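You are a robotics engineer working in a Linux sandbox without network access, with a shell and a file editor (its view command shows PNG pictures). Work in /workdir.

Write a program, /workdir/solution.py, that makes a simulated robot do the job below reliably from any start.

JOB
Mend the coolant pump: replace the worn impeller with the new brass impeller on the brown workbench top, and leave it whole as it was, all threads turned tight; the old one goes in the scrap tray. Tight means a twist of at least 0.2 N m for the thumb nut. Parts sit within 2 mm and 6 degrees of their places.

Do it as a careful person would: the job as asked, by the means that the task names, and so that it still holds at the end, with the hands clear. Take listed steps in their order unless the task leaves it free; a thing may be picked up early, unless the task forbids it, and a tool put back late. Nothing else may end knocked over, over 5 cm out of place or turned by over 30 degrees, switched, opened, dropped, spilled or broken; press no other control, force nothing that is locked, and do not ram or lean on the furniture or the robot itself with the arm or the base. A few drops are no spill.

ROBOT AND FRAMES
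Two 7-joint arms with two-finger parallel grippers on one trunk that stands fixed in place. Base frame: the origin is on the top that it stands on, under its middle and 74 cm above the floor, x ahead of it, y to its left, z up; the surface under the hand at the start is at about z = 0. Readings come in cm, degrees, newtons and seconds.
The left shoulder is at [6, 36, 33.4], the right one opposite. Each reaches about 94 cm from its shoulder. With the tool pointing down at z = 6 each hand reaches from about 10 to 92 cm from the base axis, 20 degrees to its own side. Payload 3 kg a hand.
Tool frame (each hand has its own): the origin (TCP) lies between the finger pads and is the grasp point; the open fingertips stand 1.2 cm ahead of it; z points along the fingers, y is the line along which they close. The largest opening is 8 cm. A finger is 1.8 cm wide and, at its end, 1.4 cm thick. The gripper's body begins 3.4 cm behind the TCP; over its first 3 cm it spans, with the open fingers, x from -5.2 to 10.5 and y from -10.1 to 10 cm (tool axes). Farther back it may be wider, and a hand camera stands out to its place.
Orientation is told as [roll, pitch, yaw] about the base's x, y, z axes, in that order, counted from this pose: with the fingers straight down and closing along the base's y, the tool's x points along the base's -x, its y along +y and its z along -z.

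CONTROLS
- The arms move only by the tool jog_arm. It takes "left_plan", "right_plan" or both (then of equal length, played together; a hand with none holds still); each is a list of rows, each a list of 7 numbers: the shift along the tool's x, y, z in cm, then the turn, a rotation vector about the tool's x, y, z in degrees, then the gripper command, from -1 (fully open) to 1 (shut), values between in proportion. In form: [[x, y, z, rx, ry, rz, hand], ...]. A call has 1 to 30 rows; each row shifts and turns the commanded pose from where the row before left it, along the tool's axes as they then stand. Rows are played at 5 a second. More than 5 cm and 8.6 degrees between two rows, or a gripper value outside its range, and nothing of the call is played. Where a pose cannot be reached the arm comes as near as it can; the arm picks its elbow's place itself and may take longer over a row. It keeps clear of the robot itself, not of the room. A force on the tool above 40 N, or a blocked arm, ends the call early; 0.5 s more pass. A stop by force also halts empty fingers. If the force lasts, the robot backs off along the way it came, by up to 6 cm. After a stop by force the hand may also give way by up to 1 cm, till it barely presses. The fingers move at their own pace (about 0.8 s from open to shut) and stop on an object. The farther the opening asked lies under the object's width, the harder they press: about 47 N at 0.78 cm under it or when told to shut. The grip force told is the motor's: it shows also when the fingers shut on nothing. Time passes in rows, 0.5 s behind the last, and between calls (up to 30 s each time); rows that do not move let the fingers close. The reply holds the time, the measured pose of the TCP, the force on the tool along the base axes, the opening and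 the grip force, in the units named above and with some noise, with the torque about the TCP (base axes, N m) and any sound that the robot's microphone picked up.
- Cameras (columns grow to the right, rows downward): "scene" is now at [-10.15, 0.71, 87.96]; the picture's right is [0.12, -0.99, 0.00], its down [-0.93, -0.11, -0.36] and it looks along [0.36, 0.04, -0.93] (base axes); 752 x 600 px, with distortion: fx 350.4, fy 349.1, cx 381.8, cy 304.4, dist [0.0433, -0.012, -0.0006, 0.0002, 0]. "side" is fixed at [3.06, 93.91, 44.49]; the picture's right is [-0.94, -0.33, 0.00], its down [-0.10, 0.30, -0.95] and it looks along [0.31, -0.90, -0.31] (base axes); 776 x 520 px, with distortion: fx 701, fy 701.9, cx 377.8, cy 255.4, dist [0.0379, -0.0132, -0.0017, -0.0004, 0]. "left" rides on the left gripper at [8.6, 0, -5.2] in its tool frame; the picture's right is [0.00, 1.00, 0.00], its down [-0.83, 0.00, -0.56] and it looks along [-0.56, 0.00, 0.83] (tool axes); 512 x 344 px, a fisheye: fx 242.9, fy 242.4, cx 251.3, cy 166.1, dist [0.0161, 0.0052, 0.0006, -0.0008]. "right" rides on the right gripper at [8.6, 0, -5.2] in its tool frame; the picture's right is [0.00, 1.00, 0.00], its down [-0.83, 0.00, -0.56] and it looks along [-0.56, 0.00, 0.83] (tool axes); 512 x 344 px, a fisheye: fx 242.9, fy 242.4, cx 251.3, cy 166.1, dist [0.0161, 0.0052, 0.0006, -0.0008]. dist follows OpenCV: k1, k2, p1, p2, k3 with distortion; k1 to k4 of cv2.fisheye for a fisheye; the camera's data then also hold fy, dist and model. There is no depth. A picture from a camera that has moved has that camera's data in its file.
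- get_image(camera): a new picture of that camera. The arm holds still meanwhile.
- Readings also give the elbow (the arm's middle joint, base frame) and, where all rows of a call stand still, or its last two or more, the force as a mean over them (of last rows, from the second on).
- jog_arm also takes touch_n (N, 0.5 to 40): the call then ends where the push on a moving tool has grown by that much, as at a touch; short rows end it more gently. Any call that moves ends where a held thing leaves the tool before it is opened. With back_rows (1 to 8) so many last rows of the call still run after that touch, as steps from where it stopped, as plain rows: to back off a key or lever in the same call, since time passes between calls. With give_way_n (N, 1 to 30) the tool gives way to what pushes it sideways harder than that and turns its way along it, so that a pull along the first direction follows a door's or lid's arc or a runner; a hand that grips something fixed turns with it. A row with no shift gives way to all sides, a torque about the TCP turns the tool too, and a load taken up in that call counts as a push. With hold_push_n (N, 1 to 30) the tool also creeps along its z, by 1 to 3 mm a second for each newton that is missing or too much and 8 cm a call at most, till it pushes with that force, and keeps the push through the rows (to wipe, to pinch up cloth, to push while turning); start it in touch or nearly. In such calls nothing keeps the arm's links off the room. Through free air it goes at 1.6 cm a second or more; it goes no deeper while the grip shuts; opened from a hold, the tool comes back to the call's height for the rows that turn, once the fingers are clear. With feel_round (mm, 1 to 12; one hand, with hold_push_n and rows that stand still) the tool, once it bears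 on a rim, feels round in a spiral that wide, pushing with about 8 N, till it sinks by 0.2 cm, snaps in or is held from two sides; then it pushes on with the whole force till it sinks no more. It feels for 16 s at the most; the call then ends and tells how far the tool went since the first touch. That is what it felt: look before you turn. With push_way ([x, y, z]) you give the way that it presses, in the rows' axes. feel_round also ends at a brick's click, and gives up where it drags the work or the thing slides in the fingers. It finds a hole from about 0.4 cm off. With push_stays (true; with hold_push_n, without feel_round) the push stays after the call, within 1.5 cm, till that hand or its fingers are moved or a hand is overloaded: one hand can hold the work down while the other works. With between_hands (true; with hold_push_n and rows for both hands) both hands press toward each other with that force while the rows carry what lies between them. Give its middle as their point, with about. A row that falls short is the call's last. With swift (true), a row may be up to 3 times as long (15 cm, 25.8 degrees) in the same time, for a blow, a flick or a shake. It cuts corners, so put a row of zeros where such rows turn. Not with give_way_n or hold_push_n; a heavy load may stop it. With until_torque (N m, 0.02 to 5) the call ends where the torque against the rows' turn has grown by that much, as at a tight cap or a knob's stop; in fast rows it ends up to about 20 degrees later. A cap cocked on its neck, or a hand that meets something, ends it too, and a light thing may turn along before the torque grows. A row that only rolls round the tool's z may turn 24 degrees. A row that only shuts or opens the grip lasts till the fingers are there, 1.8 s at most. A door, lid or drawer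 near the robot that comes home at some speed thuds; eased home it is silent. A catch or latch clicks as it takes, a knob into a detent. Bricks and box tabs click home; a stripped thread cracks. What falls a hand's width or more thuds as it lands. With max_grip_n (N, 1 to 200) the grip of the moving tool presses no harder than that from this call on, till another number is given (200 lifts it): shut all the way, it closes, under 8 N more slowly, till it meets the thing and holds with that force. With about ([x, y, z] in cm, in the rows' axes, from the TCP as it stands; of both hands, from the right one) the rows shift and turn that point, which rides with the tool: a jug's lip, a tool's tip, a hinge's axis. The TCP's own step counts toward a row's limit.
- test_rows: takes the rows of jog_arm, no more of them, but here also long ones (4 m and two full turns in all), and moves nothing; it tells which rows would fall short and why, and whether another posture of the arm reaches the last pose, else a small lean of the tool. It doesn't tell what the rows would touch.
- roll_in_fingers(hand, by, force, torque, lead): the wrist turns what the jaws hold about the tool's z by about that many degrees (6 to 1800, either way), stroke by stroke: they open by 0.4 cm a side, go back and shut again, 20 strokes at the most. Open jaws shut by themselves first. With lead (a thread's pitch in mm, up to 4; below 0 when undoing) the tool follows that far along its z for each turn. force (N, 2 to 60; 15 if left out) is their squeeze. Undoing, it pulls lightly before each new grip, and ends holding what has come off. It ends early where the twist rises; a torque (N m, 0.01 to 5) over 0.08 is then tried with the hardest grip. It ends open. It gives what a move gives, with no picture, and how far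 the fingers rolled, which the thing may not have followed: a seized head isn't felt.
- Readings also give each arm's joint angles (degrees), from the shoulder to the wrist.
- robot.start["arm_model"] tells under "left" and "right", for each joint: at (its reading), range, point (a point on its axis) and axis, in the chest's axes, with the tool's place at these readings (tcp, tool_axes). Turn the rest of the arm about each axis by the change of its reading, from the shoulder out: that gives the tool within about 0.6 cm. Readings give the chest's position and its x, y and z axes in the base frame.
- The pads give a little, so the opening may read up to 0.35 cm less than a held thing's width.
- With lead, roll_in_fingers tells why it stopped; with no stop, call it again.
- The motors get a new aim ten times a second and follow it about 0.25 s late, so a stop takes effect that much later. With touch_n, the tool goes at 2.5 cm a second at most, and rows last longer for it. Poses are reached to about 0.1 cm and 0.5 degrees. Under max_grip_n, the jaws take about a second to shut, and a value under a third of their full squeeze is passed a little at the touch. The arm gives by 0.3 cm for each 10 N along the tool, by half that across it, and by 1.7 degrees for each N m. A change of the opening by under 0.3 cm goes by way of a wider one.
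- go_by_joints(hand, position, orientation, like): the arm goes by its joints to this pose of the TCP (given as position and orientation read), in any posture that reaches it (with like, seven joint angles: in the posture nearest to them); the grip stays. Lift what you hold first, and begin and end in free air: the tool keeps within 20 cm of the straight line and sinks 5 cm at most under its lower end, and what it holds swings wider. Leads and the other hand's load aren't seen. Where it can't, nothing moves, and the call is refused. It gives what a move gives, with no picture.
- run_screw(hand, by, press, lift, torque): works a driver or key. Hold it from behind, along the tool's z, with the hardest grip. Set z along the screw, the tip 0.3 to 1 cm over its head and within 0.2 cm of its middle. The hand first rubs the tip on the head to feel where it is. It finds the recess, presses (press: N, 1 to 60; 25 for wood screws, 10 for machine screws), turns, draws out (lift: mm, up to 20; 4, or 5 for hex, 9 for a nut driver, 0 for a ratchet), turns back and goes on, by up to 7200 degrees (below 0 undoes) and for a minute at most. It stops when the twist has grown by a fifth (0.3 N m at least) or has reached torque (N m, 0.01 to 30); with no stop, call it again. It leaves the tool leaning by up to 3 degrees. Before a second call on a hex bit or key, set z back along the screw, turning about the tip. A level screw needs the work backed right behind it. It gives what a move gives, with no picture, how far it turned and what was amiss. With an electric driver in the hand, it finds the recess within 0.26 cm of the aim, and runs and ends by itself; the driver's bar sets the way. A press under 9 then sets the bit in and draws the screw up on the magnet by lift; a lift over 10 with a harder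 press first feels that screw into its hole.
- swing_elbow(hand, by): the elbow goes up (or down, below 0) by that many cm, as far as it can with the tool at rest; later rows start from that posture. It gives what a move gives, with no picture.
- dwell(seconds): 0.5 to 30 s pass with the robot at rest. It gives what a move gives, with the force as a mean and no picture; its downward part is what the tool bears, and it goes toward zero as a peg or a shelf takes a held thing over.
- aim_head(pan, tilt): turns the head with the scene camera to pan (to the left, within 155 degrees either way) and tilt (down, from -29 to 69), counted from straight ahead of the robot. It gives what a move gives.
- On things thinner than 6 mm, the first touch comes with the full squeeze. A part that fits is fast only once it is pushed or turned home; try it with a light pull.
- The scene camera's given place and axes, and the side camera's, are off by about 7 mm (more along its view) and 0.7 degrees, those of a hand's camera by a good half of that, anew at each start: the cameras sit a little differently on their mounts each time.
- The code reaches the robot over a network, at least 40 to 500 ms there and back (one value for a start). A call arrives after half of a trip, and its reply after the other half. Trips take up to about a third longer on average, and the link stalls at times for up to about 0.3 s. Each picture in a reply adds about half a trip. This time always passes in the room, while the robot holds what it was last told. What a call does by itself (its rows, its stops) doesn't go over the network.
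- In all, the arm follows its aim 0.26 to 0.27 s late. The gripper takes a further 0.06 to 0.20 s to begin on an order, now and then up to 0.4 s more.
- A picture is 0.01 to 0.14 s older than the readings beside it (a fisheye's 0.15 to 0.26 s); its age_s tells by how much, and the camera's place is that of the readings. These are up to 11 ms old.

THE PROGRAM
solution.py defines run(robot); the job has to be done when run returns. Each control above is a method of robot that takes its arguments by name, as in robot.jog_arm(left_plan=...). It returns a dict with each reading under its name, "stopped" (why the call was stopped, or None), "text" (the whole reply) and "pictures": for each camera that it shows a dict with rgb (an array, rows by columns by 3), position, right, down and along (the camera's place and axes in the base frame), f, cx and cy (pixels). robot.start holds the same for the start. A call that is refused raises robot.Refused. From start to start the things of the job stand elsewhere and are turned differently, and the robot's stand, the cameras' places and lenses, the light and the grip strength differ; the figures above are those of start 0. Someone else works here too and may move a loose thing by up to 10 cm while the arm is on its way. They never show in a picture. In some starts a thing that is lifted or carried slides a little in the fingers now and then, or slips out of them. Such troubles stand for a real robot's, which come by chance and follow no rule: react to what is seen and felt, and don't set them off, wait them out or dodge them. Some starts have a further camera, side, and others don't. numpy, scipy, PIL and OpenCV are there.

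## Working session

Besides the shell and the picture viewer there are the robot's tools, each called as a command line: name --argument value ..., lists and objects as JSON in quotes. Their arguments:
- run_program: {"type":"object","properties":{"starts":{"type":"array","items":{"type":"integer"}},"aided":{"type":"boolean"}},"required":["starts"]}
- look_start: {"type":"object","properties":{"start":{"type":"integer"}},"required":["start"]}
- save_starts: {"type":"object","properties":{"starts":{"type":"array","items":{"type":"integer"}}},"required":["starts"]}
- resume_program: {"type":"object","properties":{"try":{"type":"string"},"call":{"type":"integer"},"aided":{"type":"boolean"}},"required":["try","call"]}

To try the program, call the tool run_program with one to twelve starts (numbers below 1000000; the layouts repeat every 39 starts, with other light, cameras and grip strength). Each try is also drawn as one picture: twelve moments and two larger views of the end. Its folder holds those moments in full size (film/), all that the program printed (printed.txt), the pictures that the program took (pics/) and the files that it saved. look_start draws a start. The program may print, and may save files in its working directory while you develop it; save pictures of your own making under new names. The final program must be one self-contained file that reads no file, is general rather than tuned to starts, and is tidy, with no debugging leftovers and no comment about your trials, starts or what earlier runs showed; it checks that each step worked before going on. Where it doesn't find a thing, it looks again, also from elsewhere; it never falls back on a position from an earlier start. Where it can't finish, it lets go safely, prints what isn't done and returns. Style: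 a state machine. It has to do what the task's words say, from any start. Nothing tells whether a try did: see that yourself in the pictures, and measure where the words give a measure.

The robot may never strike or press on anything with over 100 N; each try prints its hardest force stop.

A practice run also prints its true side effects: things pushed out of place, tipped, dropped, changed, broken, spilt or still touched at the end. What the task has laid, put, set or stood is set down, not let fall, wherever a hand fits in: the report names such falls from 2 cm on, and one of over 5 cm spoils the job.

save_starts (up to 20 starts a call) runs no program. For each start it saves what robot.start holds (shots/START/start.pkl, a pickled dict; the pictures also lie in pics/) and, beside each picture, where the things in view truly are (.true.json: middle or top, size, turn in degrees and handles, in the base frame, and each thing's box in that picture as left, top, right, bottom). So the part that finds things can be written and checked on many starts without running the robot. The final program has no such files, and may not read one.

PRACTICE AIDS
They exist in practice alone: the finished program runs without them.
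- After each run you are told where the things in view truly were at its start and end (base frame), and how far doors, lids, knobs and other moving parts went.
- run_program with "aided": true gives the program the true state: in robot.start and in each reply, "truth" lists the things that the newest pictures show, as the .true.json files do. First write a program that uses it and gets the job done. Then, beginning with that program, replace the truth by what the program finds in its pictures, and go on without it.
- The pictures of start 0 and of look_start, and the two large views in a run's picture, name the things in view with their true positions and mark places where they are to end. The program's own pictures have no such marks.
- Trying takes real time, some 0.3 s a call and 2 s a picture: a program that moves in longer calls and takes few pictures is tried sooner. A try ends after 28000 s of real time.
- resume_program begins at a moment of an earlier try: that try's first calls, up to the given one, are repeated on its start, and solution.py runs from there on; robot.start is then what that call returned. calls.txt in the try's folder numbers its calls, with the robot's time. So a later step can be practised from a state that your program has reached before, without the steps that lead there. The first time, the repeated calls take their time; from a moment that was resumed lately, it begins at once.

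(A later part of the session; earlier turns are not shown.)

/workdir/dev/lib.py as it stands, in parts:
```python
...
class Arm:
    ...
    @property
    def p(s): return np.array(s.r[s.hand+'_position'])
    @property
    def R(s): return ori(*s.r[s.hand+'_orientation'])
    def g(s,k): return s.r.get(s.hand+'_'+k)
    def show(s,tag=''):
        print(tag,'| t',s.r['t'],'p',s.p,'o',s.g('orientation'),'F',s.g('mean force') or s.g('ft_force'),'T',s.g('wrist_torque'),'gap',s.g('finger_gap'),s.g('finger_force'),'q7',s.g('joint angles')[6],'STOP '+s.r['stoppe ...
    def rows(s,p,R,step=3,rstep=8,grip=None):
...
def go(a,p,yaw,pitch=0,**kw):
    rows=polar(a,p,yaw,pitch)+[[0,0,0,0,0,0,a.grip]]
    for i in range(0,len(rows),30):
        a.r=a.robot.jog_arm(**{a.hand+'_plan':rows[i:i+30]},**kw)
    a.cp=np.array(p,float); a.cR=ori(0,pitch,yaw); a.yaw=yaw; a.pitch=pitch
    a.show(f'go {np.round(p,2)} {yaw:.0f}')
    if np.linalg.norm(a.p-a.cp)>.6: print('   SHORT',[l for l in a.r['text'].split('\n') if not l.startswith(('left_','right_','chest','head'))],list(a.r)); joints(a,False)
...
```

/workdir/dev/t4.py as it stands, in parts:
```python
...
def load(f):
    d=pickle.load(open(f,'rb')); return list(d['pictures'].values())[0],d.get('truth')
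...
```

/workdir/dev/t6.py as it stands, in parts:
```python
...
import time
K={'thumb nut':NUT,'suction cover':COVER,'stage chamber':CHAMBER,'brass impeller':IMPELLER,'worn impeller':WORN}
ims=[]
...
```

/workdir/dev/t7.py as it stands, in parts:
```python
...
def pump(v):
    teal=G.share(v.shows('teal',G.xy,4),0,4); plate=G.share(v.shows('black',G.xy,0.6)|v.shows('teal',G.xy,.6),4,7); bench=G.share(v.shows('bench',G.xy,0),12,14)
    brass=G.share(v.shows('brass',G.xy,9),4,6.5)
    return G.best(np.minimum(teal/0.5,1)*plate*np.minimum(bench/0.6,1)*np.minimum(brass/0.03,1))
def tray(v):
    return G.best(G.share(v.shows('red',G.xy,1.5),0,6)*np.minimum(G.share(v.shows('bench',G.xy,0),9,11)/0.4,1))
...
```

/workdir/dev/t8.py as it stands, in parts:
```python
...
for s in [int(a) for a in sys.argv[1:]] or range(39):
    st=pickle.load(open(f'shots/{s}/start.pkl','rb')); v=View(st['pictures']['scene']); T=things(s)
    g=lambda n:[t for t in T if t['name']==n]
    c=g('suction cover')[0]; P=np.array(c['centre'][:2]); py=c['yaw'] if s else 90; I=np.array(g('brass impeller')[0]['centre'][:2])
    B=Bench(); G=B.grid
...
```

View /workdir/my/a.png

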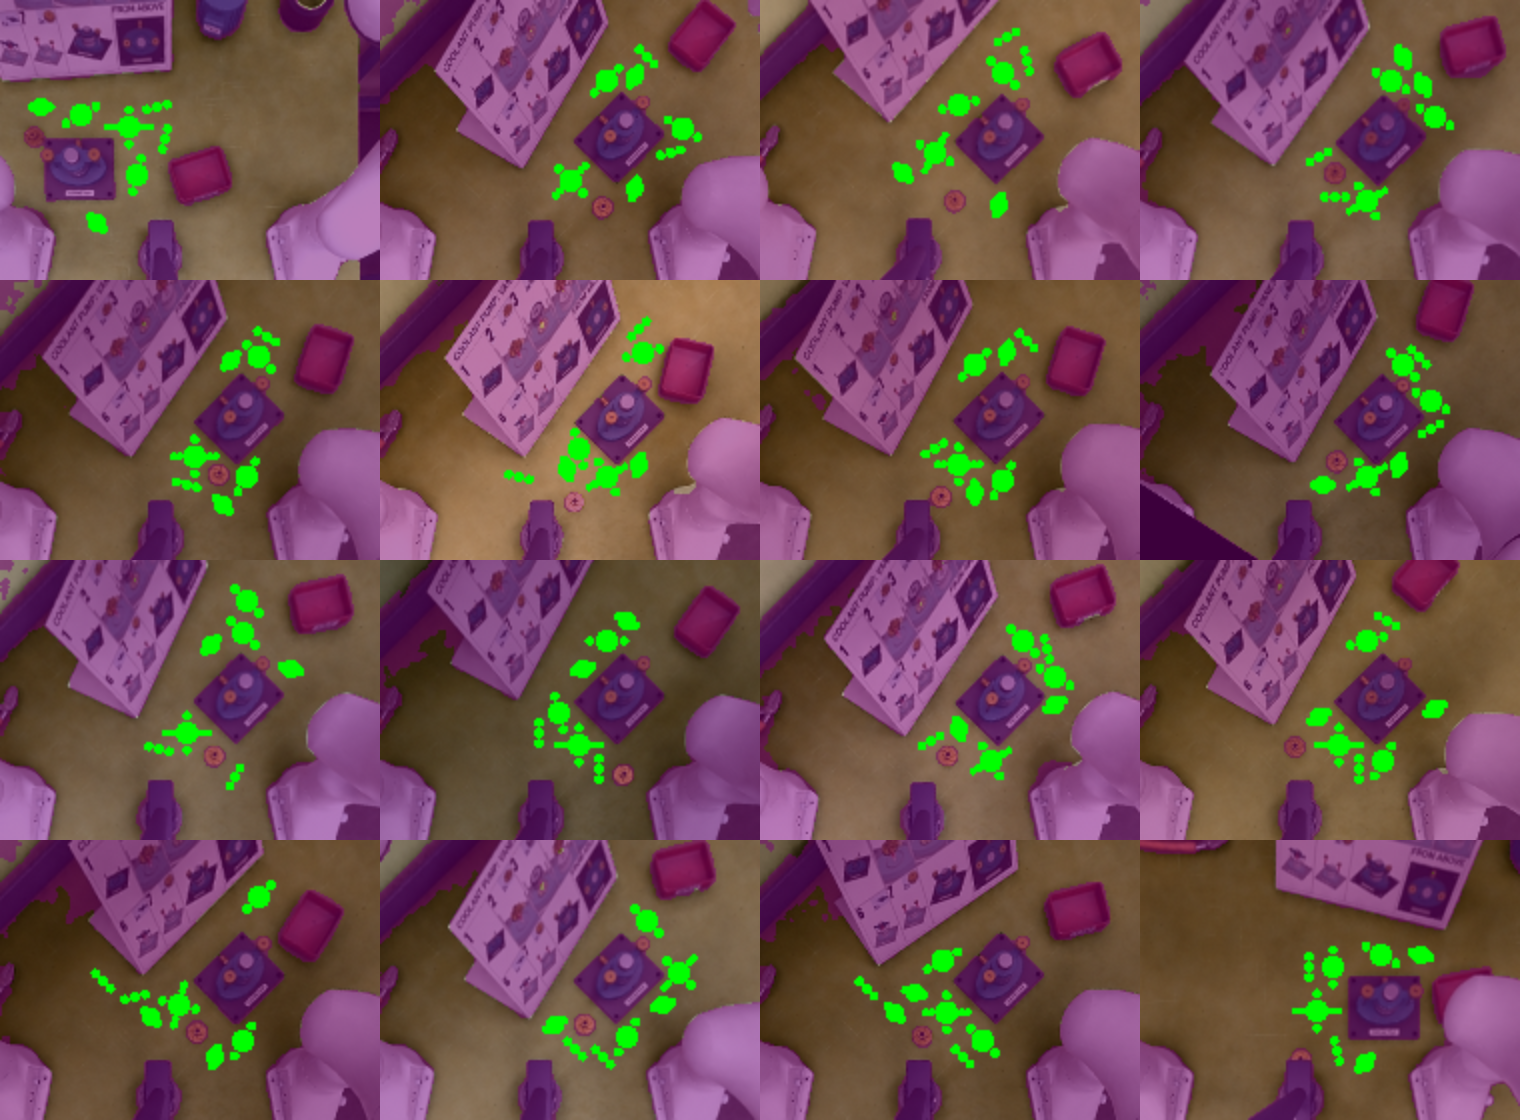

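```bash
cd /workdir; df -h . | tail -1; cat > src/a_vision.py <<'E'
"""Mend the coolant pump: take it apart, change the worn impeller for the new one, and put it together again.

Lengths are in cm and angles in degrees. A yaw is the direction in which the hand's side without the camera points.
"""
import re
from dataclasses import dataclass, replace
from enum import Enum, auto

import cv2
import numpy as np
from scipy.optimize import least_squares
from scipy.spatial.transform import Rotation

STUD = 5.2                  # from the shaft to either stud
STUD_TOP = 9.1
SHAFT_TOP = 6.1
NUT_SEAT = 7.9              # foot of a tight nut
THREAD_TOP = 8.5            # foot of a nut that rests on the start of its thread
PITCH = 0.1
PLATE = (8.35, 7.4)         # half sizes of the pump's plate, along and across the line of the studs
TRAY_FLOOR = 0.4
TRAY_RIM = 3.0
CARRY = 13.5                # height of the TCP at which a held part passes over the pump
LOOKOUT = 30.0              # height of the TCP for a wide look
HIGH = 42.0                 # height of the TCP at which the whole arm passes over everything
REACH = (31.0, 77.0)        # from an arm's base, with the fingers pointing down
FIRM = 60                   # N, more than the gripper has
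TIGHTEN = 0.32              # N m to which a nut is turned
PROOF = 0.27                # N m that it then has to stand without turning on


@dataclass(frozen=True)
class Kind:
    """What a kind of part looks like and how it is held. Heights count from its foot."""
    name: str
    radius: float
    height: float
    rings: tuple            # (radius, height) of the round edges seen from above, the one to measure first
    face: tuple             # colour, inner radius, outer radius and height of its coloured face
    grip: float             # height of the TCP while it is held
    width: float            # between the pads
    period: float           # turn after which it is gripped alike

    @property
    def opening(self):
        return self.width + 1.4


NUT = Kind('thumb nut', 1.35, 1.6, ((1.3, 1.55),), ('brass', 0.5, 1.3, 1.5), 1.75, 2.62, 30)
COVER = Kind('cover', 2.9, 2.6, ((1.67, 2.6), (2.85, 1.3)), ('teal', 2.0, 2.8, 1.3), 1.7, 5.65, 180)
CHAMBER = Kind('chamber', 2.9, 2.5, ((0.62, 2.5), (2.87, 2.5)), ('steel', 0.9, 2.4, 2.5), 1.75, 5.73, 30)
IMPELLER = Kind('impeller', 2.35, 1.7, ((0.95, 1.7), (2.35, 0.15)), ('brass', 0.0, 2.2, 0.5), 2.15, 1.86, 60)
WORN = replace(IMPELLER, name='worn impeller', face=('dark', 0.0, 2.2, 0.5))
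STACK = ((IMPELLER, 2.25), (CHAMBER, 2.2), (IMPELLER, 4.45), (CHAMBER, 4.4), (COVER, 6.6))    # kinds and their feet


class Trouble(Exception):
    """A step did not work."""


class Lost(Trouble):
    """The held part has left the fingers."""


# Geometry

def heading(degrees):
    """The level unit vector (or vectors) at an angle."""
    angle = np.radians(degrees)
    return np.stack([np.cos(angle), np.sin(angle)], -1)


def bearing(vector):
    return np.degrees(np.arctan2(vector[..., 1], vector[..., 0]))


def length(vector):
    return np.linalg.norm(vector, axis=-1)


def wrap(angle, period=360.0):
    return (angle + period / 2) % period - period / 2


def at_height(xy, z):
    xy = np.asarray(xy, float)
    return np.concatenate([xy, np.broadcast_to(z, xy.shape[:-1])[..., None]], -1)


def in_box(xy, yaw, half_sizes, extra=0.0):
    return (abs(xy @ heading(yaw)) < half_sizes[0] + extra) & (abs(xy @ heading(yaw + 90)) < half_sizes[1] + extra)


class Grid:
    """Square cells on a level plane; rows run along x, columns along y."""

    def __init__(self, centre, half, cell):
        steps = np.arange(-round(half / cell), round(half / cell) + 1) * cell
        self.cell = cell
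        self.xy = np.asarray(centre, float) + np.stack(np.meshgrid(steps, steps, indexing='ij'), -1)

    def read(self, layer, xy):
        index = np.rint((np.asarray(xy) - self.xy[0, 0]) / self.cell).astype(int).clip(0, len(self.xy) - 1)
        return layer[index[..., 0], index[..., 1]]

    def best(self, score):
        index = np.unravel_index(np.argmax(score), score.shape)
        return self.xy[index], float(score[index])

    def within(self, xy, reach):
        return length(self.xy - xy) <= reach

    def offsets(self, reach):
        return Grid((0, 0), reach, self.cell).xy

    @staticmethod
    def match(layer, kernel):
        return cv2.filter2D(layer.astype(np.float32), -1, kernel.astype(np.float32), borderType=cv2.BORDER_CONSTANT)

    def share(self, mask, inner, outer):
        """For each cell, how much of the ring round it is in the mask."""
        distance = length(self.offsets(outer))
        ring = (distance >= inner) & (distance <= outer)
        return self.match(mask, ring / ring.sum())


# Seeing

def tint(blue, light):
    """How much bluer a colour is than the bench in a shadow that deep."""
    return blue - 0.7 * np.clip(light, -0.6, 0.1)


COLOURS = {
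    'bench': lambda red, blue, light: (abs(red) < 0.13) & (abs(tint(blue, light)) < 0.2) & (abs(light + 0.25) < 0.7),
    'brass': lambda red, blue, light: (abs(red) < 0.35) & ((tint(blue, light) < -0.3) | (blue < 0.1) & (light > 0.45)),
    'teal': lambda red, blue, light: (red < -0.42) & (blue > 0.15),
    'red': lambda red, blue, light: (red > 0.28) & (blue > -0.15),
    'steel': lambda red, blue, light: (red > -0.5) & (red < -0.08) & (blue > 0.17),
    'dark': lambda red, blue, light: light < -0.35,
}


class View:
    """A picture and its camera. Colours are logarithms, counted from the bench top's brown."""

    def __init__(self, picture, mount=(0,) * 6):
        self.picture = picture
        self.remount(mount)
        log = np.log(cv2.GaussianBlur(picture['rgb'].astype(np.float32), (0, 0), 0.6) + 6)
        self.colour = np.stack([log[..., 0] - log[..., 1], log[..., 2] - log[..., 1], log[..., 1]], -1)
        seen = self.colour if picture['model'] == 'fisheye' else self.sample(Grid((25, 0), 30, 0.5).xy, 0)
        brown = seen[(seen[..., 0] > 0.1) & (seen[..., 0] < 0.5) & (seen[..., 1] < -0.18) & (seen[..., 1] > -0.75)]
        self.colour -= np.median(brown, 0) if len(brown) > 500 else np.float32([0.23, -0.36, 4.5])

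    def remount(self, mount):
        """Correct the camera's given place by a shift and a rotation vector in its own axes."""
        axes = np.array([self.picture[name] for name in ('right', 'down', 'along')], float).T
        self.origin = np.array(self.picture['position']) + axes @ mount[:3]
        self.axes = axes @ Rotation.from_rotvec(mount[3:]).as_matrix()

    def project(self, xy, z):
        x, y, depth = np.moveaxis((at_height(xy, z) - self.origin) @ self.axes, -1, 0)
        k = self.picture['dist']
        if self.picture['model'] == 'fisheye':
            across = np.hypot(x, y) + 1e-9
            angle = np.arctan2(across, depth)
            scale = angle * np.polyval([*k[::-1], 1], angle ** 2) / across
            u, v = x * scale, y * scale
        else:
            x, y = (np.clip(side / np.maximum(depth, 1e-3), -1.6, 1.6) for side in (x, y))
            square = x * x + y * y
            scale = np.polyval([k[4], k[1], k[0], 1], square)
            u = x * scale + 2 * k[2] * x * y + k[3] * (square + 2 * x * x)
            v = y * scale + 2 * k[3] * x * y + k[2] * (square + 2 * y * y)
        return np.stack([self.picture['f'] * u + self.picture['cx'], self.picture['fy'] * v + self.picture['cy']], -1)

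    def sample(self, xy, z):
        """The colours seen at a table of points; black outside the picture."""
        pixels = self.project(xy, z).astype(np.float32)
        return cv2.remap(self.colour, pixels, None, cv2.INTER_LINEAR, borderValue=(-0.2, 0.0, -2.7))

    def shows(self, name, xy, z):
        return COLOURS[name](*np.moveaxis(self.sample(xy, z), -1, 0))

    def share(self, grid, name, inner, outer, z):
        return grid.share(self.shows(name, grid.xy, z), inner, outer)

    def circles(self, grid, radius, z):
        """For each cell, how well an edge runs round it at this radius and height (up to 1)."""
        patch = cv2.GaussianBlur(self.sample(grid.xy, z), (0, 0), 0.8)
        dx, dy = np.gradient(patch, grid.cell, axis=(0, 1))
        xx, xy, yy = (dx * dx).sum(-1), (dx * dy).sum(-1), (dy * dy).sum(-1)
        weight = 1 / (xx + yy + 0.4)
        offsets = grid.offsets(radius + 3 * grid.cell)
        ring = np.exp(-0.5 * ((length(offsets) - radius) / grid.cell) ** 2)
        waves = heading(2 * bearing(offsets)) * ring[..., None] / ring.sum()
        return grid.match((xx - yy) * weight, waves[..., 0]) + grid.match(2 * xy * weight, waves[..., 1])

    def fit_circle(self, xy, radius, z):
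        """Fit a level circle near xy: its middle, and the share of its outline that was found."""
        ways = heading(np.arange(0, 360, 5))
        model = np.c_[ways, np.ones(len(ways))]
        for reach in (0.2, 0.14, 0.12):
            steps = np.linspace(-reach, reach, 33)
            lines = xy + (radius + steps[:, None]) * ways[:, None]
            edge = cv2.GaussianBlur(length(np.gradient(self.sample(lines, z), steps, axis=1)), (7, 1), 0)
            offset = steps[np.argmax(edge, 1)]
            weight = strength = np.minimum(edge.max(1) / 2.0, 1) * (abs(offset) < reach)
            for scale in (0.12, 0.08, 0.05, 0.04, 0.04):
                shift = np.linalg.solve((model.T * weight) @ model + np.diag([1, 1, 3]), (model.T * weight) @ offset)
                misfit = offset - model @ shift
                weight = strength / (1 + (misfit / scale) ** 2) ** 2
            xy = xy + shift[:2]
        return xy, float(np.mean((abs(misfit) < 0.06) & (strength > 0.3)))


def enough(share, needed):
    return np.minimum(share / needed, 1)


def likeness(view, grid, kind, foot):
    """For each cell, how much it looks like the middle of such a part (up to 1)."""
    colour, inner, outer, z = kind.face
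    edges = np.min([view.circles(grid, radius, foot + height) for radius, height in kind.rings], 0)
    return edges * enough(view.share(grid, colour, inner, outer, foot + z), 0.4)


def locate(view, kind, near, reach, foot=0.0, taken=()):
    """The middle of an upright part within reach of near, but not at a taken place; None if there is none."""
    grid = Grid(near, reach + kind.radius + 0.5, 0.08)
    score = likeness(view, grid, kind, foot) * grid.within(near, reach)
    for place in taken:
        score[grid.within(place, 2.0)] = 0
    xy, match = grid.best(score)
    radius, z = kind.rings[0]
    return view.fit_circle(xy, radius, foot + z)[0] if match > (0.5 if kind is NUT else 0.3) else None


def bore_yaw(view, xy, foot):
    """The direction of a flat of an impeller's six-sided bore."""
    angles = np.arange(0, 360, 3)
    rings = xy + np.linspace(0.42, 0.72, 7)[:, None, None] * heading(angles)
    light = np.exp(view.sample(rings, foot + IMPELLER.height)[..., 2]).mean(0)
    return bearing(light @ heading(6 * angles)) / 6


def lug_line(view, xy, foot):
    """The middle between the cover's two lugs, and the direction of the line through them."""
    angles = np.arange(0, 180, 1.0)
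    spokes = xy + np.r_[np.linspace(-6, -4.4, 9), np.linspace(4.4, 6, 9)][:, None, None] * heading(angles)
    yaw = bearing(view.shows('teal', spokes, foot + 1.3).mean(0) ** 2 @ heading(2 * angles)) / 2
    first, second = (view.fit_circle(xy + side * STUD * heading(yaw), 0.9, foot + 1.3)[0] for side in (-1, 1))
    return (first + second) / 2, bearing(second - first)


def nut_pair(view, near):
    """The middle between the pump's two nuts and the direction of the line through them, or None."""
    grid = Grid(near, 13, 0.1)
    nuts = likeness(view, grid, NUT, NUT_SEAT)
    middles = Grid(near, 6, 0.1)
    pairs = [(*middles.best(np.minimum(*(grid.read(nuts, middles.xy + side * STUD * heading(yaw)) for side in (-1, 1)))),
              yaw) for yaw in range(180)]
    xy, match, yaw = max(pairs, key=lambda pair: pair[1])
    return (xy, yaw) if match > 0.3 else None


def adjust(sightings, xy, yaw):
    """Fit the pump's place and the hand camera's mount to sightings (view, side, pixel) of the nuts."""
    def misfits(guess):
        pixels = []
        for view, side, pixel in sightings:
            view.remount(guess[3:])
            pixels.append(view.project(guess[:2] + side * STUD * heading(guess[2]), NUT_SEAT + NUT.rings[0][1]) - pixel)
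        return np.r_[np.ravel(pixels) / 0.3, guess[3:6] / 0.3, guess[6:] / 0.006]

    fit = least_squares(misfits, np.r_[xy, yaw, np.zeros(6)], loss='soft_l1')
    return fit.x[:2], fit.x[2], fit.x[3:], 0.3 * np.sqrt(np.mean(fit.fun[:-6] ** 2))


def spot_pump(view, grid):
    """Teal on a dark plate, with brass on top and bare bench round it."""
    plate = grid.share(view.shows('steel', grid.xy, 0.6) | view.shows('teal', grid.xy, 0.6), 4, 7)
    xy, match = grid.best(plate * enough(view.share(grid, 'teal', 0, 4, 4), 0.5)
                          * enough(view.share(grid, 'bench', 12, 14, 0), 0.6)
                          * enough(view.share(grid, 'brass', 4, 6.5, 9), 0.03))
    return xy if match > 0.5 else None


def spot_tray(view, grid):
    """A red patch of the tray's size with bench round it."""
    xy, match = grid.best(view.share(grid, 'red', 0, 6, 1.5) * enough(view.share(grid, 'bench', 9, 11, 0), 0.4))
    return xy if match > 0.3 else None


def spot_parts(view, grid, kind, allowed):
    """The likeliest places of a loose part: small patches on the bench, first those of its colour."""
    score = (1 - view.share(grid, 'bench', 0, kind.radius, 0.7)) * allowed
    score *= enough(view.share(grid, 'bench', kind.radius + 1, kind.radius + 2.5, 0), 0.7) ** 2
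    score *= 0.4 + 0.6 * enough(view.share(grid, kind.face[0], 0, kind.radius, 0.7), 0.5)
    places = []
    while len(places) < 3 and score.max() > 0.2:
        places.append(grid.best(score)[0])
        score[grid.within(places[-1], 5)] = 0
    return places


def tray_outline(view, near):
    """The middle of the tray and the direction of its length, or None if it isn't seen whole."""
    grid = Grid(near, 20, 0.15)
    count, labels, stats, _ = cv2.connectedComponentsWithStats(view.shows('red', grid.xy, TRAY_RIM).astype(np.uint8))
    for label in range(1, count):
        if stats[label, cv2.CC_STAT_AREA] * grid.cell ** 2 > 60:
            middle, sizes, angle = cv2.minAreaRect(grid.xy[labels == label].astype(np.float32))
            if abs(max(sizes) - 13) < 1.5 and abs(min(sizes) - 10) < 1.5:
                return np.array(middle), angle + 90 * (sizes[1] > sizes[0])
    return None
E
cat > src/b_bench.py <<'E'
from a_vision import *
#---


# Room on the bench

HAND = ((0, -6.8, 3.4), (0, -3.4, 3.4), (0, 3.4, 3.4), (0, 6.8, 3.4), (3.3, 0, 2), (-4, 0, 4), (-7.5, 0, 3.6))
TOWER = ((0, 0, 2.9), (-STUD, 0, 1.4), (-3.5, 0, 1.4), (3.5, 0, 1.4), (STUD, 0, 1.4))


def body(kind):
    """Discs (ahead, aside, radius) that cover a part."""
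    return [(0, 0, kind.radius)] + [(ahead, 0, 1) for ahead in (-STUD, -3.7, 3.7, STUD) if kind is COVER]


def fingers(kind):
    return [(0, side * (kind.opening / 2 + 0.7), 1.2) for side in (-1, 1)]


def placed(discs, xy, yaw):
    """The middles and radii of discs that go with a hand (or many) at xy."""
    ahead, aside, radii = np.array(discs, float).T
    xy, yaw = np.asarray(xy)[..., None, :], np.asarray(yaw)[..., None]
    return xy + ahead[:, None] * heading(yaw) + aside[:, None] * heading(yaw + 90), radii


class Bench:
    """A map of the bench top. What is not known to be bare or low counts as tall."""

    def __init__(self, view, pump, pump_yaw, loose, other_base):
        self.grid = grid = Grid((30, 0), 60, 0.5)
        plate = in_box(grid.xy - pump, pump_yaw, PLATE)
        small = np.any([grid.within(xy, 7 if kind is COVER else kind.radius + 1.8) for kind, xy in loose], 0)
        beside = in_box(grid.xy - pump, pump_yaw, (PLATE[0] + 1.5, PLATE[1]), 2.5)
        red = view.share(grid, 'red', 0, 2, 0) > 0.1
        self.blocked = (view.share(grid, 'bench', 0, 1, 0) < 0.55) & ~small | plate
        self.unknown = self.blocked & ~beside & ~red
        self.tall = self.unknown | self.paint(TOWER, pump, pump_yaw) | grid.within(other_base, 11)

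    def paint(self, discs, xy, yaw):
        middles, radii = placed(discs, xy, yaw)
        return (length(self.grid.xy[:, :, None] - middles) <= radii).any(-1)

    def gap(self, mask, discs, xy, yaw):
        """The least distance from the discs to the mask."""
        distances = cv2.distanceTransform((~mask).astype(np.uint8), cv2.DIST_L2, 5) * self.grid.cell
        middles, radii = placed(discs, xy, yaw)
        return (self.grid.read(distances, middles) - radii).min(-1)

    def arrange(self, wishes, xy, yaws, fixed):
        """Give each wish (kind, table of allowed places and yaws) a spot, as roomy as can be; None if there is none.

        Fixed are the (kind, xy, yaw) of the parts that lie on the bench already.
        """
        xy = xy[:, None]
        hand_room = np.minimum(self.gap(self.tall, HAND, xy, yaws), self.gap(self.unknown, [(0, 0, 4)], xy, yaws))
        inward = -length(xy - xy.mean(0))
        for margin in (2.0, 1.5, 1.1, 0.8, 0.5, 0.2):
            for liking in (inward, -xy[..., 0], xy[..., 0], xy[..., 1], -xy[..., 1]):
                spots = self.pack(wishes, xy, yaws, list(fixed), margin, np.where(hand_room >= margin, liking, -np.inf))
                if spots:
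                    return spots
        return None

    def pack(self, wishes, xy, yaws, lying, margin, liking):
        spots = []
        solid, swept = self.blocked.copy(), self.blocked.copy()
        for kind, allowed in wishes:
            while lying:
                other, *spot = lying.pop()
                solid |= self.paint(body(other), *spot)
                swept |= self.paint(body(other) + fingers(other), *spot)
            places, turns = np.nonzero(allowed & (liking > -np.inf))
            options = xy[places, 0], yaws[turns]
            roomy = np.minimum(self.gap(swept, body(kind), *options), self.gap(solid, fingers(kind), *options)) >= margin
            if not roomy.any():
                return None
            best = np.argmax(np.where(roomy, liking[places, turns] - 0.01 * abs(yaws[turns] - yaws.mean()), -np.inf))
            spots.append((options[0][best], options[1][best]))
            lying.append((kind, *spots[-1]))
        return spots
E
cat > src/c_arm.py <<'E'
from b_bench import *
#---


# Moving

def tool_axes(pose):
    """The tool's axes for a pose (x, y, z, yaw, lean, roll)."""
    return Rotation.from_euler('xyz', pose[:2:-1], degrees=True).as_matrix() @ np.diag([-1.0, 1.0, -1.0])


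def upright(xy, z, yaw, lean=0.0):
    return np.r_[xy, z, yaw, lean, 0.0]


class Arm:
    """One arm. Its moves swing about its base, and are counted from the pose that it reads."""

    def __init__(self, robot, side):
        self.robot, self.side = robot, side
        self.sign = 1 if side == 'right' else -1
        self.base = np.array([6.0, -36.0 * self.sign])
        self.reply = robot.start
        self.mount = np.zeros(6)
        self.grip = -1.0
        self.home = upright(self.pose[:2], HIGH, self.pose[3])

    def reading(self, name):
        return self.reply[f'{self.side}_{name}']

    @property
    def pose(self):
        position = np.array(self.reading('position'))
        roll, lean, yaw = self.reading('orientation')
        wound = self.azimuth(position[:2]) - self.sign * self.reading('joint angles')[6]
        return np.r_[position, wound + wrap(yaw - wound), lean, roll]

    def azimuth(self, xy):
        return bearing(xy - self.base)

    def spans(self, xy):
        return (length(xy - self.base) > REACH[0]) & (length(xy - self.base) < REACH[1])

    def winds_to(self, xy, yaw):
        """Whether the wrist has that yaw at that place."""
        return abs(self.sign * (self.azimuth(xy) - yaw) + 45) <= 150

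    def easy_yaw(self, xy):
        return self.azimuth(xy) + 30 * self.sign

    def look(self):
        return View(self.robot.get_image(camera=self.side)['pictures'][self.side], self.mount)

    def row(self, rise=0.0, turn=0.0):
        return [0.0, 0.0, -float(rise), 0.0, 0.0, -float(turn), self.grip]

    def rows(self, start, goals, pace):
        """Rows from start through the goals, with at most pace cm to a row; fast legs are eased."""
        poses = [start]
        for goal in goals:
            begin, end = (np.r_[length(pose[:2] - self.base), self.azimuth(pose[:2]), pose[2:]] for pose in (poses[-1], goal))
            change = end - begin
            way = length([change[0], np.radians(change[1]) * max(begin[0], end[0]), change[2]])
            count = max(1, int(np.ceil(max(way / pace, length(change[3:]) / max(2 * pace, 6)))))
            steps = np.ones(count)
            if 1 < pace < 5 and count > 1:
                steps = np.r_[0.5, steps, 0.5, 0.2]
            for radius, azimuth, *rest in begin + np.outer(np.cumsum(steps) / steps.sum(), change):
                poses.append(np.r_[self.base + radius * heading(azimuth), rest])
        rows = []
        for before, after in zip(poses, poses[1:]):
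            back = tool_axes(before).T
            turn = Rotation.from_matrix(back @ tool_axes(after)).as_rotvec(degrees=True)
            rows.append(np.r_[back @ (after[:3] - before[:3]), turn, self.grip].tolist())
        return rows

    def jog(self, rows, **options):
        """Play rows. True if the touch or the torque that was asked for ended them."""
        for first in range(0, len(rows), 30):
            self.reply = self.robot.jog_arm(**{f'{self.side}_plan': rows[first:first + 30]}, **options)
            reason = self.reply['stopped']
            if reason and 'left the tool' in reason:
                raise Lost(reason)
            if reason and not {'touch_n', 'until_torque'} & set(options):
                raise Trouble(reason)
            if reason:
                return True
        return False

    def move(self, *goals, pace=4.0):
        self.jog(self.rows(self.pose, goals, pace))
        miss = self.pose - goals[-1]
        if length(miss[:3]) > 1.0 or length(miss[3:]) > 4:
            raise Trouble(f'the {self.side} hand does not get to {goals[-1][:4].round()}')

    def route(self, goal):
        """The way to a goal over the things on the bench: up, across, down."""
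        here = self.pose
        over = np.r_[goal[:2], max(goal[2], CARRY), goal[3:]]
        legs = [np.r_[here[:2], max(here[2], CARRY), here[3:]]] if here[2] < CARRY - 0.5 else []
        return legs + [over] + ([goal] if goal[2] < CARRY else [])

    def travel(self, xy, yaw, z=CARRY, lean=0.0):
        self.move(*self.route(upright(xy, z, yaw, lean)))

    def first_short(self, rows):
        """The number of rows that can be played before one falls short."""
        short = self.robot.test_rows(**{f'{self.side}_plan': rows}).get(f'{self.side} hand would fall short')
        return int(re.search(r'\d+', short).group()) - 1 if short else len(rows)

    def reaches(self, goal):
        rows = self.rows(self.pose, self.route(goal), 15)
        return self.first_short(rows) == len(rows)

    def yaw_range(self, xy, z):
        """The yaws through which the hand can turn at a place."""
        for seed in (bearing(self.base * [1, -1] - xy), self.easy_yaw(xy)):
            seed = self.easy_yaw(xy) + wrap(seed - self.easy_yaw(xy))
            way = self.rows(self.pose, self.route(upright(xy, z, seed)), 30)
            ends = []
            for step in (-12, 12):
                turns = [self.row(turn=step) for k in range(1, 31 - len(way)) if self.winds_to(xy, seed + k * step)]
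                free = self.first_short(way + turns) - len(way)
                ends.append(seed + step * (free if free == len(turns) else free - 0.5))
            if ends[1] - ends[0] > 60:
                return ends
        raise Trouble('the hand has no room to turn')

    def settle(self, goal):
        """Correct the pose by small steps until it reads right."""
        for _ in range(5):
            miss = goal - self.pose
            if length(miss[:2]) < 0.05 and abs(miss[2]) < 0.15 and length(miss[3:]) < 0.5:
                break
            self.jog(self.rows(self.pose, [self.pose + 0.7 * miss], 1))

    def lower(self, goal, pace):
        """Go down to a goal; True if something is touched on the way."""
        return self.jog(self.rows(self.pose, [goal], pace), touch_n=4)

    def approach(self, goal, clearance):
        """From above a goal, come to rest exactly that far over it."""
        over = goal + [0, 0, clearance, 0, 0, 0]
        if self.pose[2] > over[2] + 0.3 and self.lower(over, 0.5):
            raise Trouble('something is in the way')
        self.settle(over)

    def rise(self, by):
        self.jog(self.rows(self.pose, [self.pose + [0, 0, by, 0, 0, 0]], 0.6))

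    def press(self, count, turn=0.0):
        """Push down lightly for some rows, giving way to the sides, and turn if the part lets it."""
        limit = {'until_torque': 0.08} if turn else {}
        self.jog([self.row(turn=turn / count)] * count, hold_push_n=7, give_way_n=1.5, **limit)

    def turns(self, degrees, step=22.0, lead=0.0):
        """Rows that turn the hand about its axis, rising by lead for each full turn."""
        count = max(1, int(np.ceil(abs(degrees) / step)))
        return [self.row(lead * degrees / 360 / count, degrees / count)] * count

    def open(self, width):
        self.grip = float(np.clip(1 - width / 4, -1, 1))
        self.jog([self.row()])

    def close(self, width, force=FIRM):
        """Shut the fingers on something that wide."""
        self.grip = 1.0
        self.jog([self.row()], max_grip_n=force)
        if abs(self.reading('finger_gap') - width) > 0.3:
            gap = self.reading('finger_gap')
            self.open(width + 1.4)
            raise Trouble(f'the fingers shut to {gap} cm instead of {width} cm')

    def straighten(self):
        """High over the bench: bring the elbow over the line from the base to the hand."""
        x, y, z, yaw, *_ = self.pose.tolist()
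        azimuth = float(self.azimuth(self.pose[:2]))
        joints = self.reading('joint angles')
        like = [self.sign * azimuth, joints[1], 0, joints[3], 0, joints[5], self.sign * (azimuth - yaw)]
        self.reply = self.robot.go_by_joints(hand=self.side, position=[x, y, z], orientation=[0, 0, wrap(yaw)], like=like)

    def swing_to(self, xy, yaw, z=HIGH):
        """Go to a far place, high over everything."""
        here = self.pose
        self.move(np.r_[here[:2], max(here[2], HIGH), here[3:]], upright(xy, z, yaw))
        self.straighten()
E
cat > src/d_job.py <<'E'
from c_arm import *
#---


# The job

class Place(Enum):
    PUMP = auto()
    HAND = auto()
    BENCH = auto()
    TRAY = auto()


class State(Enum):
    SURVEY = auto()         # find the pump, and choose the arm that works on it
    MEASURE = auto()        # measure the pump with the hand's camera
    MAP = auto()            # find the new impeller, the tray and free room
    CHOOSE = auto()         # decide on the next step from where the parts are
    UNSCREW = auto()
    INSPECT = auto()        # tell whether an uncovered impeller is the worn one
    LIFT_OFF = auto()
    PARK = auto()
    SCRAP = auto()
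    PICK = auto()
    SEARCH = auto()         # look for a part that isn't where it was
    FIT = auto()
    RUN_DOWN = auto()
    TIGHTEN = auto()
    CHANGE_ARMS = auto()    # for a tray that only the other arm reaches
    FINISH = auto()
    GIVE_UP = auto()
    DONE = auto()


@dataclass(eq=False)
class Part:
    kind: Kind
    seat: np.ndarray = None     # the TCP's pose while it is held in its place on the pump
    place: Place = Place.PUMP
    xy: np.ndarray = None       # where it was last seen or put
    yaw: float = 0.0            # the yaw that grips it there as it has to be held
    spot: tuple = None          # where it is to be parked
    inspected: bool = False
    regrip: bool = False        # it has to be set down and taken anew before it is fitted
    yaws: list = None           # of a nut: the range in which the hand can turn it
    turns: float = 0.0          # of a nut: how far it stands above tight


class Job:
    def __init__(self, robot):
        self.robot = robot
        self.arm = self.other = Arm(robot, 'left')
        self.pump = self.pump_yaw = self.bench = self.tray = None
        self.stack, self.nuts = [], []
        self.part = self.worn = self.new = None
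        self.refused = []
        self.tight = self.far_tray = self.arms_changed = False
        self.troubles = []

    def run(self):
        state = State.SURVEY
        while state is not State.DONE:
            state = self.step(state)

    def step(self, state):
        try:
            return getattr(self, state.name.lower())()
        except (Trouble, self.robot.Refused) as trouble:
            print(f'{state.name.lower()}: {trouble}')
            self.troubles.append((state, self.part))
            if isinstance(trouble, Lost):
                self.part.place, self.part.xy = Place.BENCH, self.arm.pose[:2]
            if state is State.GIVE_UP:
                return State.DONE
            if self.troubles.count((state, self.part)) > 4 or len(self.troubles) > 25:
                return State.GIVE_UP
            return State.CHOOSE if self.bench else state

    @property
    def parts(self):
        return list(dict.fromkeys(part for part in self.stack + self.nuts + [self.worn, self.new] if part))

    def lying(self):
        """The parts on the bench, but for the one that is being worked on."""
        return [part for part in self.parts if part.place is Place.BENCH and part is not self.part and part.xy is not None]

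    def scene(self, pan):
        """A picture of the head's camera; once the pump is measured, its plate corrects the camera's place."""
        self.robot.aim_head(pan=pan, tilt=65)
        view = View(self.robot.get_image(camera='scene')['pictures']['scene'])
        if self.stack:
            grid = Grid(self.pump, 17, 0.25)
            outer, plate, inner = (1.0 * in_box(grid.offsets(13), self.pump_yaw, PLATE, extra) for extra in (1, 0, -1))
            edge = grid.match(view.shows('bench', grid.xy, 0.4), outer - 2 * plate + inner)
            view.origin[:2] -= grid.best(edge * grid.within(self.pump, 4))[0] - self.pump
        return view

    def tries(self, state):
        return self.troubles.count((state, self.part))

    # Getting to know the bench

    def survey(self):
        tries = self.tries(State.SURVEY)
        arms = {arm.side: arm for arm in (self.arm, self.other)} if tries else {}
        left, right = (arms.get(side) or Arm(self.robot, side) for side in ('left', 'right'))
        self.arm, self.other = left, right
        for arm in (left, right):
            arm.move(arm.home + [0, 0, 3 * tries, 0, 0, 0])
        self.pump = spot_pump(self.scene((0, -30, 30)[tries % 3]), Grid((30, 0), 60, 0.5))
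        if self.pump is None:
            raise Trouble('the pump is not to be seen')
        if self.pump[1] > 0:
            self.arm, self.other = right, left
        away = wrap(self.other.azimuth(self.pump) + 180)
        self.other.swing_to(self.other.base + 50 * heading(away), away, z=50)
        self.arm.swing_to(self.pump, self.arm.easy_yaw(self.pump))
        return State.MEASURE

    def measure(self):
        arm, tries = self.arm, self.tries(State.MEASURE)
        arm.mount = np.zeros(6)
        arm.travel(self.pump, arm.easy_yaw(self.pump) + 25 * arm.sign * tries, z=27 + tries)
        view = arm.look()
        found = nut_pair(view, self.pump)
        if found is None:
            raise Trouble('the thumb nuts are not to be seen')
        xy, yaw = found[0], arm.easy_yaw(found[0]) + wrap(found[1] - arm.easy_yaw(found[0]), 180)
        sightings = []
        for turn in (None, -60 * arm.sign, 0, 65 * arm.sign):
            if turn is not None:
                arm.travel(xy + heading(yaw + turn), yaw + turn, z=17 + tries)
                view = arm.look()
            for side in (-1, 1):
                nut = locate(view, NUT, xy + side * STUD * heading(yaw), 1.5, NUT_SEAT)
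                if nut is not None:
                    sightings.append((view, side, view.project(nut, NUT_SEAT + NUT.rings[0][1])))
        if len(sightings) < 6:
            raise Trouble('the thumb nuts are not seen often enough')
        self.pump, self.pump_yaw, arm.mount, misfit = adjust(sightings, xy, yaw)
        if misfit > 0.6:
            raise Trouble('the views of the pump do not agree')
        askew = self.pump_yaw + 35 * arm.sign       # lets the hand's body pass between the studs
        self.stack = [Part(kind, upright(self.pump, foot + kind.grip, self.pump_yaw if kind is COVER else askew))
                      for kind, foot in STACK]
        self.nuts = [Part(NUT, upright(self.pump + side * STUD * heading(self.pump_yaw), NUT_SEAT + NUT.grip, askew))
                     for side in (1, -1)]
        self.new = Part(IMPELLER, place=Place.BENCH)
        return State.MAP

    def overview(self, turn=0.0):
        """Lift the hand out of the head's view, and look at the bench."""
        self.arm.travel(self.pump, self.arm.easy_yaw(self.pump), z=HIGH)
        return self.scene(float(bearing(self.pump)) / 2 + turn)

    def draw_map(self, view):
        loose = [(part.kind, part.xy) for part in self.parts if part.place is Place.BENCH]
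        self.bench = Bench(view, self.pump, self.pump_yaw, loose, self.other.base)
        for part in self.parts:
            part.spot = None

    def map(self):
        view = self.overview((0, -25, 25)[self.tries(State.MAP) % 3])
        grid = Grid(self.pump, 55, 0.5)
        self.tray = spot_tray(view, grid)
        if self.tray is None:
            raise Trouble('the scrap tray is not to be seen')
        allowed = grid.within(self.pump, 42) & ~in_box(grid.xy - self.pump, self.pump_yaw, PLATE)
        for xy in spot_parts(view, grid, IMPELLER, allowed):
            if self.look_for(self.new, xy, LOOKOUT, 6):
                self.draw_map(view)
                return State.CHOOSE
        raise Trouble('the new impeller is not to be seen')

    def look_for(self, part, near, z, reach, yaw=None):
        """Look from above near for a part on the bench, and note its place and turn."""
        arm = self.arm
        distance = np.clip(length(near - arm.base), *REACH)
        over = arm.base + distance * heading(arm.azimuth(near))
        over = over * max(1, (18 if z > CARRY else 0) / length(over))       # clear of the robot's post
        arm.travel(over, self.safe_yaw(over) if yaw is None else yaw, z)
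        view = arm.look()
        taken = [other.xy for other in self.lying()]
        xy = locate(view, part.kind, near, reach, taken=taken)
        if xy is None or in_box(xy - self.pump, self.pump_yaw, PLATE):
            return False
        part.xy = xy
        if part.kind is COVER:
            part.xy, yaw = lug_line(view, xy, 0.0)
            part.yaw += wrap(yaw - part.yaw, 180)
        elif part.kind is IMPELLER:
            yaw = bore_yaw(view, xy, 0.0) + self.stack[0].seat[3] - self.pump_yaw
            part.yaw += wrap(yaw - part.yaw, 60)
        return True

    def safe_yaw(self, xy):
        """A yaw that keeps the hand's camera away from the robot's post and the other arm."""
        nearest = min((np.zeros(2), self.other.base), key=lambda foot: length(foot - xy))
        easy = self.arm.easy_yaw(xy)
        return easy if length(nearest - xy) > 24 else easy + np.clip(wrap(bearing(nearest - xy) - easy), -120, 120)

    # Deciding

    def choose(self):
        part, goal = self.next_move()
        self.part = part
        if part is None:
            return goal
        if part.place is Place.PUMP:
            if part.kind is IMPELLER and not part.inspected:
                return State.INSPECT
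            return State.UNSCREW if part.kind is NUT else State.LIFT_OFF
        if part.place is Place.BENCH:
            return State.PICK
        return State.PARK if part.regrip else goal

    def next_move(self):
        """The part that has to move next and the state that puts it away; or None and a state."""
        held = next((part for part in self.parts if part.place is Place.HAND), None)
        if self.worn is None:
            return held or [part for part in self.stack + self.nuts if part.place is Place.PUMP][-1], State.PARK
        if self.worn.place in (Place.PUMP, Place.HAND) or self.worn.place is Place.BENCH and not self.far_tray:
            return self.worn, State.PARK if self.far_tray else State.SCRAP
        for part in self.stack + self.nuts:
            if part.place is not Place.PUMP:
                return part, State.FIT
            if part.turns > 1:
                self.nut = part
                return None, State.RUN_DOWN
        if not self.tight:
            return None, State.TIGHTEN
        return None, State.FINISH if self.worn.place is Place.TRAY else State.CHANGE_ARMS

    # Taking apart

    def grasp(self, part, goal):
        """Shut the fingers round a part, with the TCP at goal."""
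        arm, kind = self.arm, part.kind
        arm.open(kind.opening)
        arm.travel(goal[:2], goal[3], lean=goal[4])
        arm.approach(goal, kind.height - kind.grip + 1.6)
        if arm.lower(goal, 0.3) and arm.pose[2] > goal[2] + 0.25:
            raise Trouble(f'the fingers do not get round the {kind.name}')
        arm.close(kind.width)
        part.place = Place.HAND

    def come_to(self, nut, yaw):
        """Bring the open fingers round a nut on its stud."""
        arm = self.arm
        goal = upright(nut.seat[:2], nut.seat[2] + PITCH * nut.turns, yaw)
        arm.open(NUT.opening - 0.4)
        arm.travel(goal[:2], yaw)
        arm.approach(goal, 1.5)
        if arm.lower(goal, 0.3):
            raise Trouble('the fingers do not get round the thumb nut')

    def stroke(self, nut, degrees, force, step=22.0, torque=None):
        """Take a new hold of a nut and turn it, below 0 to do it up. True if it withstood the torque."""
        arm = self.arm
        start = nut.yaws[0] if degrees > 0 else nut.yaws[1]
        if arm.grip > 0.9:
            arm.open(NUT.opening - 0.4)
        if abs(start - arm.pose[3]) > 3:
            arm.jog(arm.turns(start - arm.pose[3]))
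        arm.close(NUT.width, force)
        start = arm.pose[3]
        degrees = np.clip(degrees, nut.yaws[0] - start, nut.yaws[1] - start)
        stopped = arm.jog(arm.turns(degrees, step, PITCH), **({'until_torque': torque} if torque else {}))
        nut.turns = max(0.0, nut.turns + (arm.pose[3] - start) / 360)
        return stopped, abs(arm.pose[3] - start)

    def unscrew(self):
        arm, nut = self.arm, self.part
        nut.yaws = nut.yaws or arm.yaw_range(nut.seat[:2], nut.seat[2])
        self.come_to(nut, nut.yaws[0])
        while nut.turns < 10:
            self.stroke(nut, 360, 25)
            if nut.turns > 5:
                arm.jog([arm.row(rise=0.35)] + [arm.row()] * 3)
                if arm.reading('mean force')[2] > -3.5:
                    nut.place, nut.turns = Place.HAND, 0.0
                    arm.jog([arm.row()], max_grip_n=FIRM)
                    arm.rise(1.2)
                    return State.CHOOSE
                arm.jog([arm.row(rise=-0.35)])
        nut.turns = 5.0
        raise Trouble('the thumb nut does not come off')

    def inspect(self):
        part, arm = self.part, self.arm
        arm.travel(self.pump + 4 * heading(part.seat[3]), part.seat[3])
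        foot = part.seat[2] - IMPELLER.grip
        disc = self.pump + np.linspace(1.1, 2.2, 12)[:, None, None] * heading(np.arange(0, 360, 5))
        part.inspected = True
        if arm.look().shows('brass', disc, foot + 0.5).mean() < 0.45:
            part.kind, self.worn = WORN, part
            self.new.seat, self.new.inspected = part.seat, True
            self.stack[self.stack.index(part)] = self.new
        elif part is self.stack[0]:
            part.inspected = False
            raise Trouble('neither impeller looks worn')
        return State.CHOOSE

    def lift_off(self):
        self.grasp(self.part, self.part.seat)
        self.arm.rise(max(2.0, (STUD_TOP if self.part.kind is COVER else SHAFT_TOP) + 2.2 - self.part.seat[2]))
        return State.CHOOSE

    def plan_spots(self):
        """Find a spot for the held part that leaves room for all that may follow."""
        arm = self.arm
        waiting = [part for part in self.stack + self.nuts if part.place is Place.PUMP and self.worn is None]
        parts = sorted(set(waiting + [self.part]), key=lambda part: (-part.kind.height, self.parts.index(part)))
        xy = Grid(self.pump.round(), 36, 1.0).xy.reshape(-1, 2)
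        xy = xy[arm.spans(xy) & (xy[:, 0] > 9) & (length(xy - self.pump) < 30)]
        yaws = self.pump_yaw + np.arange(-180, 181, 15)
        allowed = arm.winds_to(xy[:, None], yaws)
        for place, yaw in self.refused:
            allowed &= (length(xy - place) > 3)[:, None] | (abs(wrap(yaws - yaw)) > 40)
        shared = allowed & self.other.spans(xy)[:, None]
        lowest = self.worn or self.stack[0]
        fixed = [(part.kind, part.xy, self.grip_yaws(part)[0]) for part in self.lying()]
        for parts in (parts, [self.part]):
            wishes = [(part.kind, shared if part is lowest else allowed) for part in parts]
            spots = self.bench.arrange(wishes, xy, yaws, fixed)
            if spots:
                for part, spot in zip(parts, spots):
                    part.spot = spot
                return
        raise Trouble('there is no room on the bench')

    def set_down(self, goal):
        """Set the held part down with the TCP at about goal, and let go."""
        arm, kind = self.arm, self.part.kind
        if arm.lower(goal + [0, 0, 1.0, 0, 0, 0], 0.5):
            raise Trouble('something is in the way')
        if not arm.lower(goal - [0, 0, 0.8, 0, 0, 0], 0.2):
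            raise Trouble('nothing bears the part')
        arm.open(kind.opening)
        self.part.place, self.part.xy, self.part.yaw = Place.BENCH, arm.pose[:2], arm.pose[3]
        self.part.regrip = False
        arm.rise(2.0)

    def park(self):
        arm, part = self.arm, self.part
        for _ in range(12):
            if part.spot is None:
                self.plan_spots()
            xy, yaw = part.spot
            goal = upright(xy, part.kind.grip, yaw)
            if arm.reaches(goal):
                break
            self.refused.append(part.spot)
            part.spot = None
        else:
            raise Trouble('no free spot is in reach')
        arm.travel(xy, yaw)
        grid = Grid(xy, part.kind.radius, 0.1)
        if arm.look().shows('bench', grid.xy, 0)[grid.within(xy, part.kind.radius)].mean() < 0.7:
            self.refused += [(xy, yaw + turn) for turn in range(0, 360, 60)]
            part.spot = None
            raise Trouble('the spot is not free')
        self.set_down(goal)
        return State.CHOOSE

    def tray_pose(self, middle):
        """A pose in reach that stands the worn impeller in the tray, leaning the hand if need be; or None."""
        arm = self.arm
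        distance, azimuth = length(middle - arm.base), arm.azimuth(middle)
        xy = middle + np.clip(np.clip(distance, REACH[0] + 2, REACH[1] - 3) - distance, -1.5, 1.5) * heading(azimuth)
        lean = max(0.0, (length(xy - arm.base) - REACH[1] + 1) / 0.36)
        easy = arm.easy_yaw(xy)
        yaws = [azimuth + 180 * arm.sign] if lean else [self.safe_yaw(xy), easy, easy + 120 * arm.sign, easy - 60 * arm.sign]
        for yaw in yaws if lean <= 25 else []:
            goal = upright(xy, TRAY_FLOOR + WORN.grip + 1.9 * np.sin(np.radians(lean)), yaw, lean)
            if arm.reaches(goal):
                return goal
        return None

    def scrap(self):
        arm = self.arm
        if self.tries(State.SCRAP):
            self.tray = spot_tray(self.overview(-20), Grid(self.pump, 55, 0.5))
            if self.tray is None:
                raise Trouble('the scrap tray is not to be seen')
        goal = self.tray_pose(self.tray)
        if goal is not None:
            over = arm.base + min(length(self.tray - arm.base) - 3, 72) * heading(arm.azimuth(self.tray))
            arm.travel(over, goal[3], z=24)
            found = tray_outline(arm.look(), self.tray)
            if found is None:
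                raise Trouble('the scrap tray is not where it was')
            self.tray = found[0]
            goal = self.tray_pose(self.tray)
        if goal is None:
            if self.arms_changed:
                raise Trouble('neither arm reaches the scrap tray')
            self.far_tray = True
            return State.CHOOSE
        arm.travel(goal[:2], goal[3], lean=goal[4])
        self.set_down(goal)
        arm.travel(goal[:2], goal[3], lean=goal[4])
        if locate(arm.look(), WORN, self.tray, 4.0, TRAY_FLOOR) is None:
            print('worn one not seen in the tray')
        self.worn.place = Place.TRAY
        return State.CHOOSE

    # Putting together

    def grip_yaws(self, part):
        """The yaws at which a part on the bench can be gripped, the best first."""
        arm, kind = self.arm, part.kind
        yaws = part.yaw + (30 if kind is WORN else kind.period) * np.arange(-12, 13)
        yaws = yaws[arm.winds_to(part.xy, yaws)]
        solid = self.bench.blocked.copy()
        for other in self.lying():
            if other is not part:
                solid |= self.bench.paint(body(other.kind), other.xy, other.yaw)
        room = np.minimum(self.bench.gap(self.bench.tall, HAND, part.xy, yaws),
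                          self.bench.gap(solid, fingers(kind), part.xy, yaws))
        return yaws[np.argsort(0.001 * abs(yaws - part.yaw) - np.minimum(room, 0.7))]

    def pick(self):
        arm, part = self.arm, self.part
        arm.open(part.kind.opening)
        yaw = next((yaw for yaw in self.grip_yaws(part)[:6] if arm.reaches(upright(part.xy, part.kind.grip, yaw))), None)
        if yaw is None:
            raise Trouble(f'the {part.kind.name} is out of reach')
        expected = part.xy
        if not self.look_for(part, expected, CARRY, 3, yaw):
            return State.SEARCH
        if length(part.xy - expected) > 1.5:
            return State.PICK
        yaw += wrap(part.yaw - yaw, 30 if part.kind is WORN else part.kind.period)
        self.grasp(part, upright(part.xy, part.kind.grip, yaw))
        return State.CHOOSE

    def search(self):
        part = self.part
        for turn in (0, 60 * self.arm.sign):
            if self.look_for(part, part.xy, LOOKOUT, 14, self.safe_yaw(part.xy) - turn):
                return State.PICK
        view = self.overview()
        grid = Grid(self.pump, 55, 0.5)
        allowed = grid.within(self.pump, 45) & ~in_box(grid.xy - self.pump, self.pump_yaw, PLATE)
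        for other in self.lying():
            allowed &= ~grid.within(other.xy, other.kind.radius + 1)
        if any(self.look_for(part, xy, LOOKOUT, 6) for xy in spot_parts(view, grid, part.kind, allowed)):
            self.draw_map(view)
            return State.PICK
        raise Trouble(f'the {part.kind.name} is not to be seen')

    def fit(self):
        arm, part, kind = self.arm, self.part, self.part.kind
        seat = part.seat + [0, 0, THREAD_TOP - NUT_SEAT if kind is NUT else 0, 0, 0, 0]
        if kind is NUT:
            seat[3] = np.clip(arm.pose[3], *part.yaws)
        entry = {NUT: STUD_TOP, COVER: STUD_TOP, IMPELLER: SHAFT_TOP}.get(kind, seat[2] - kind.grip + 1.8)
        arm.travel(seat[:2], seat[3])
        part.regrip = True
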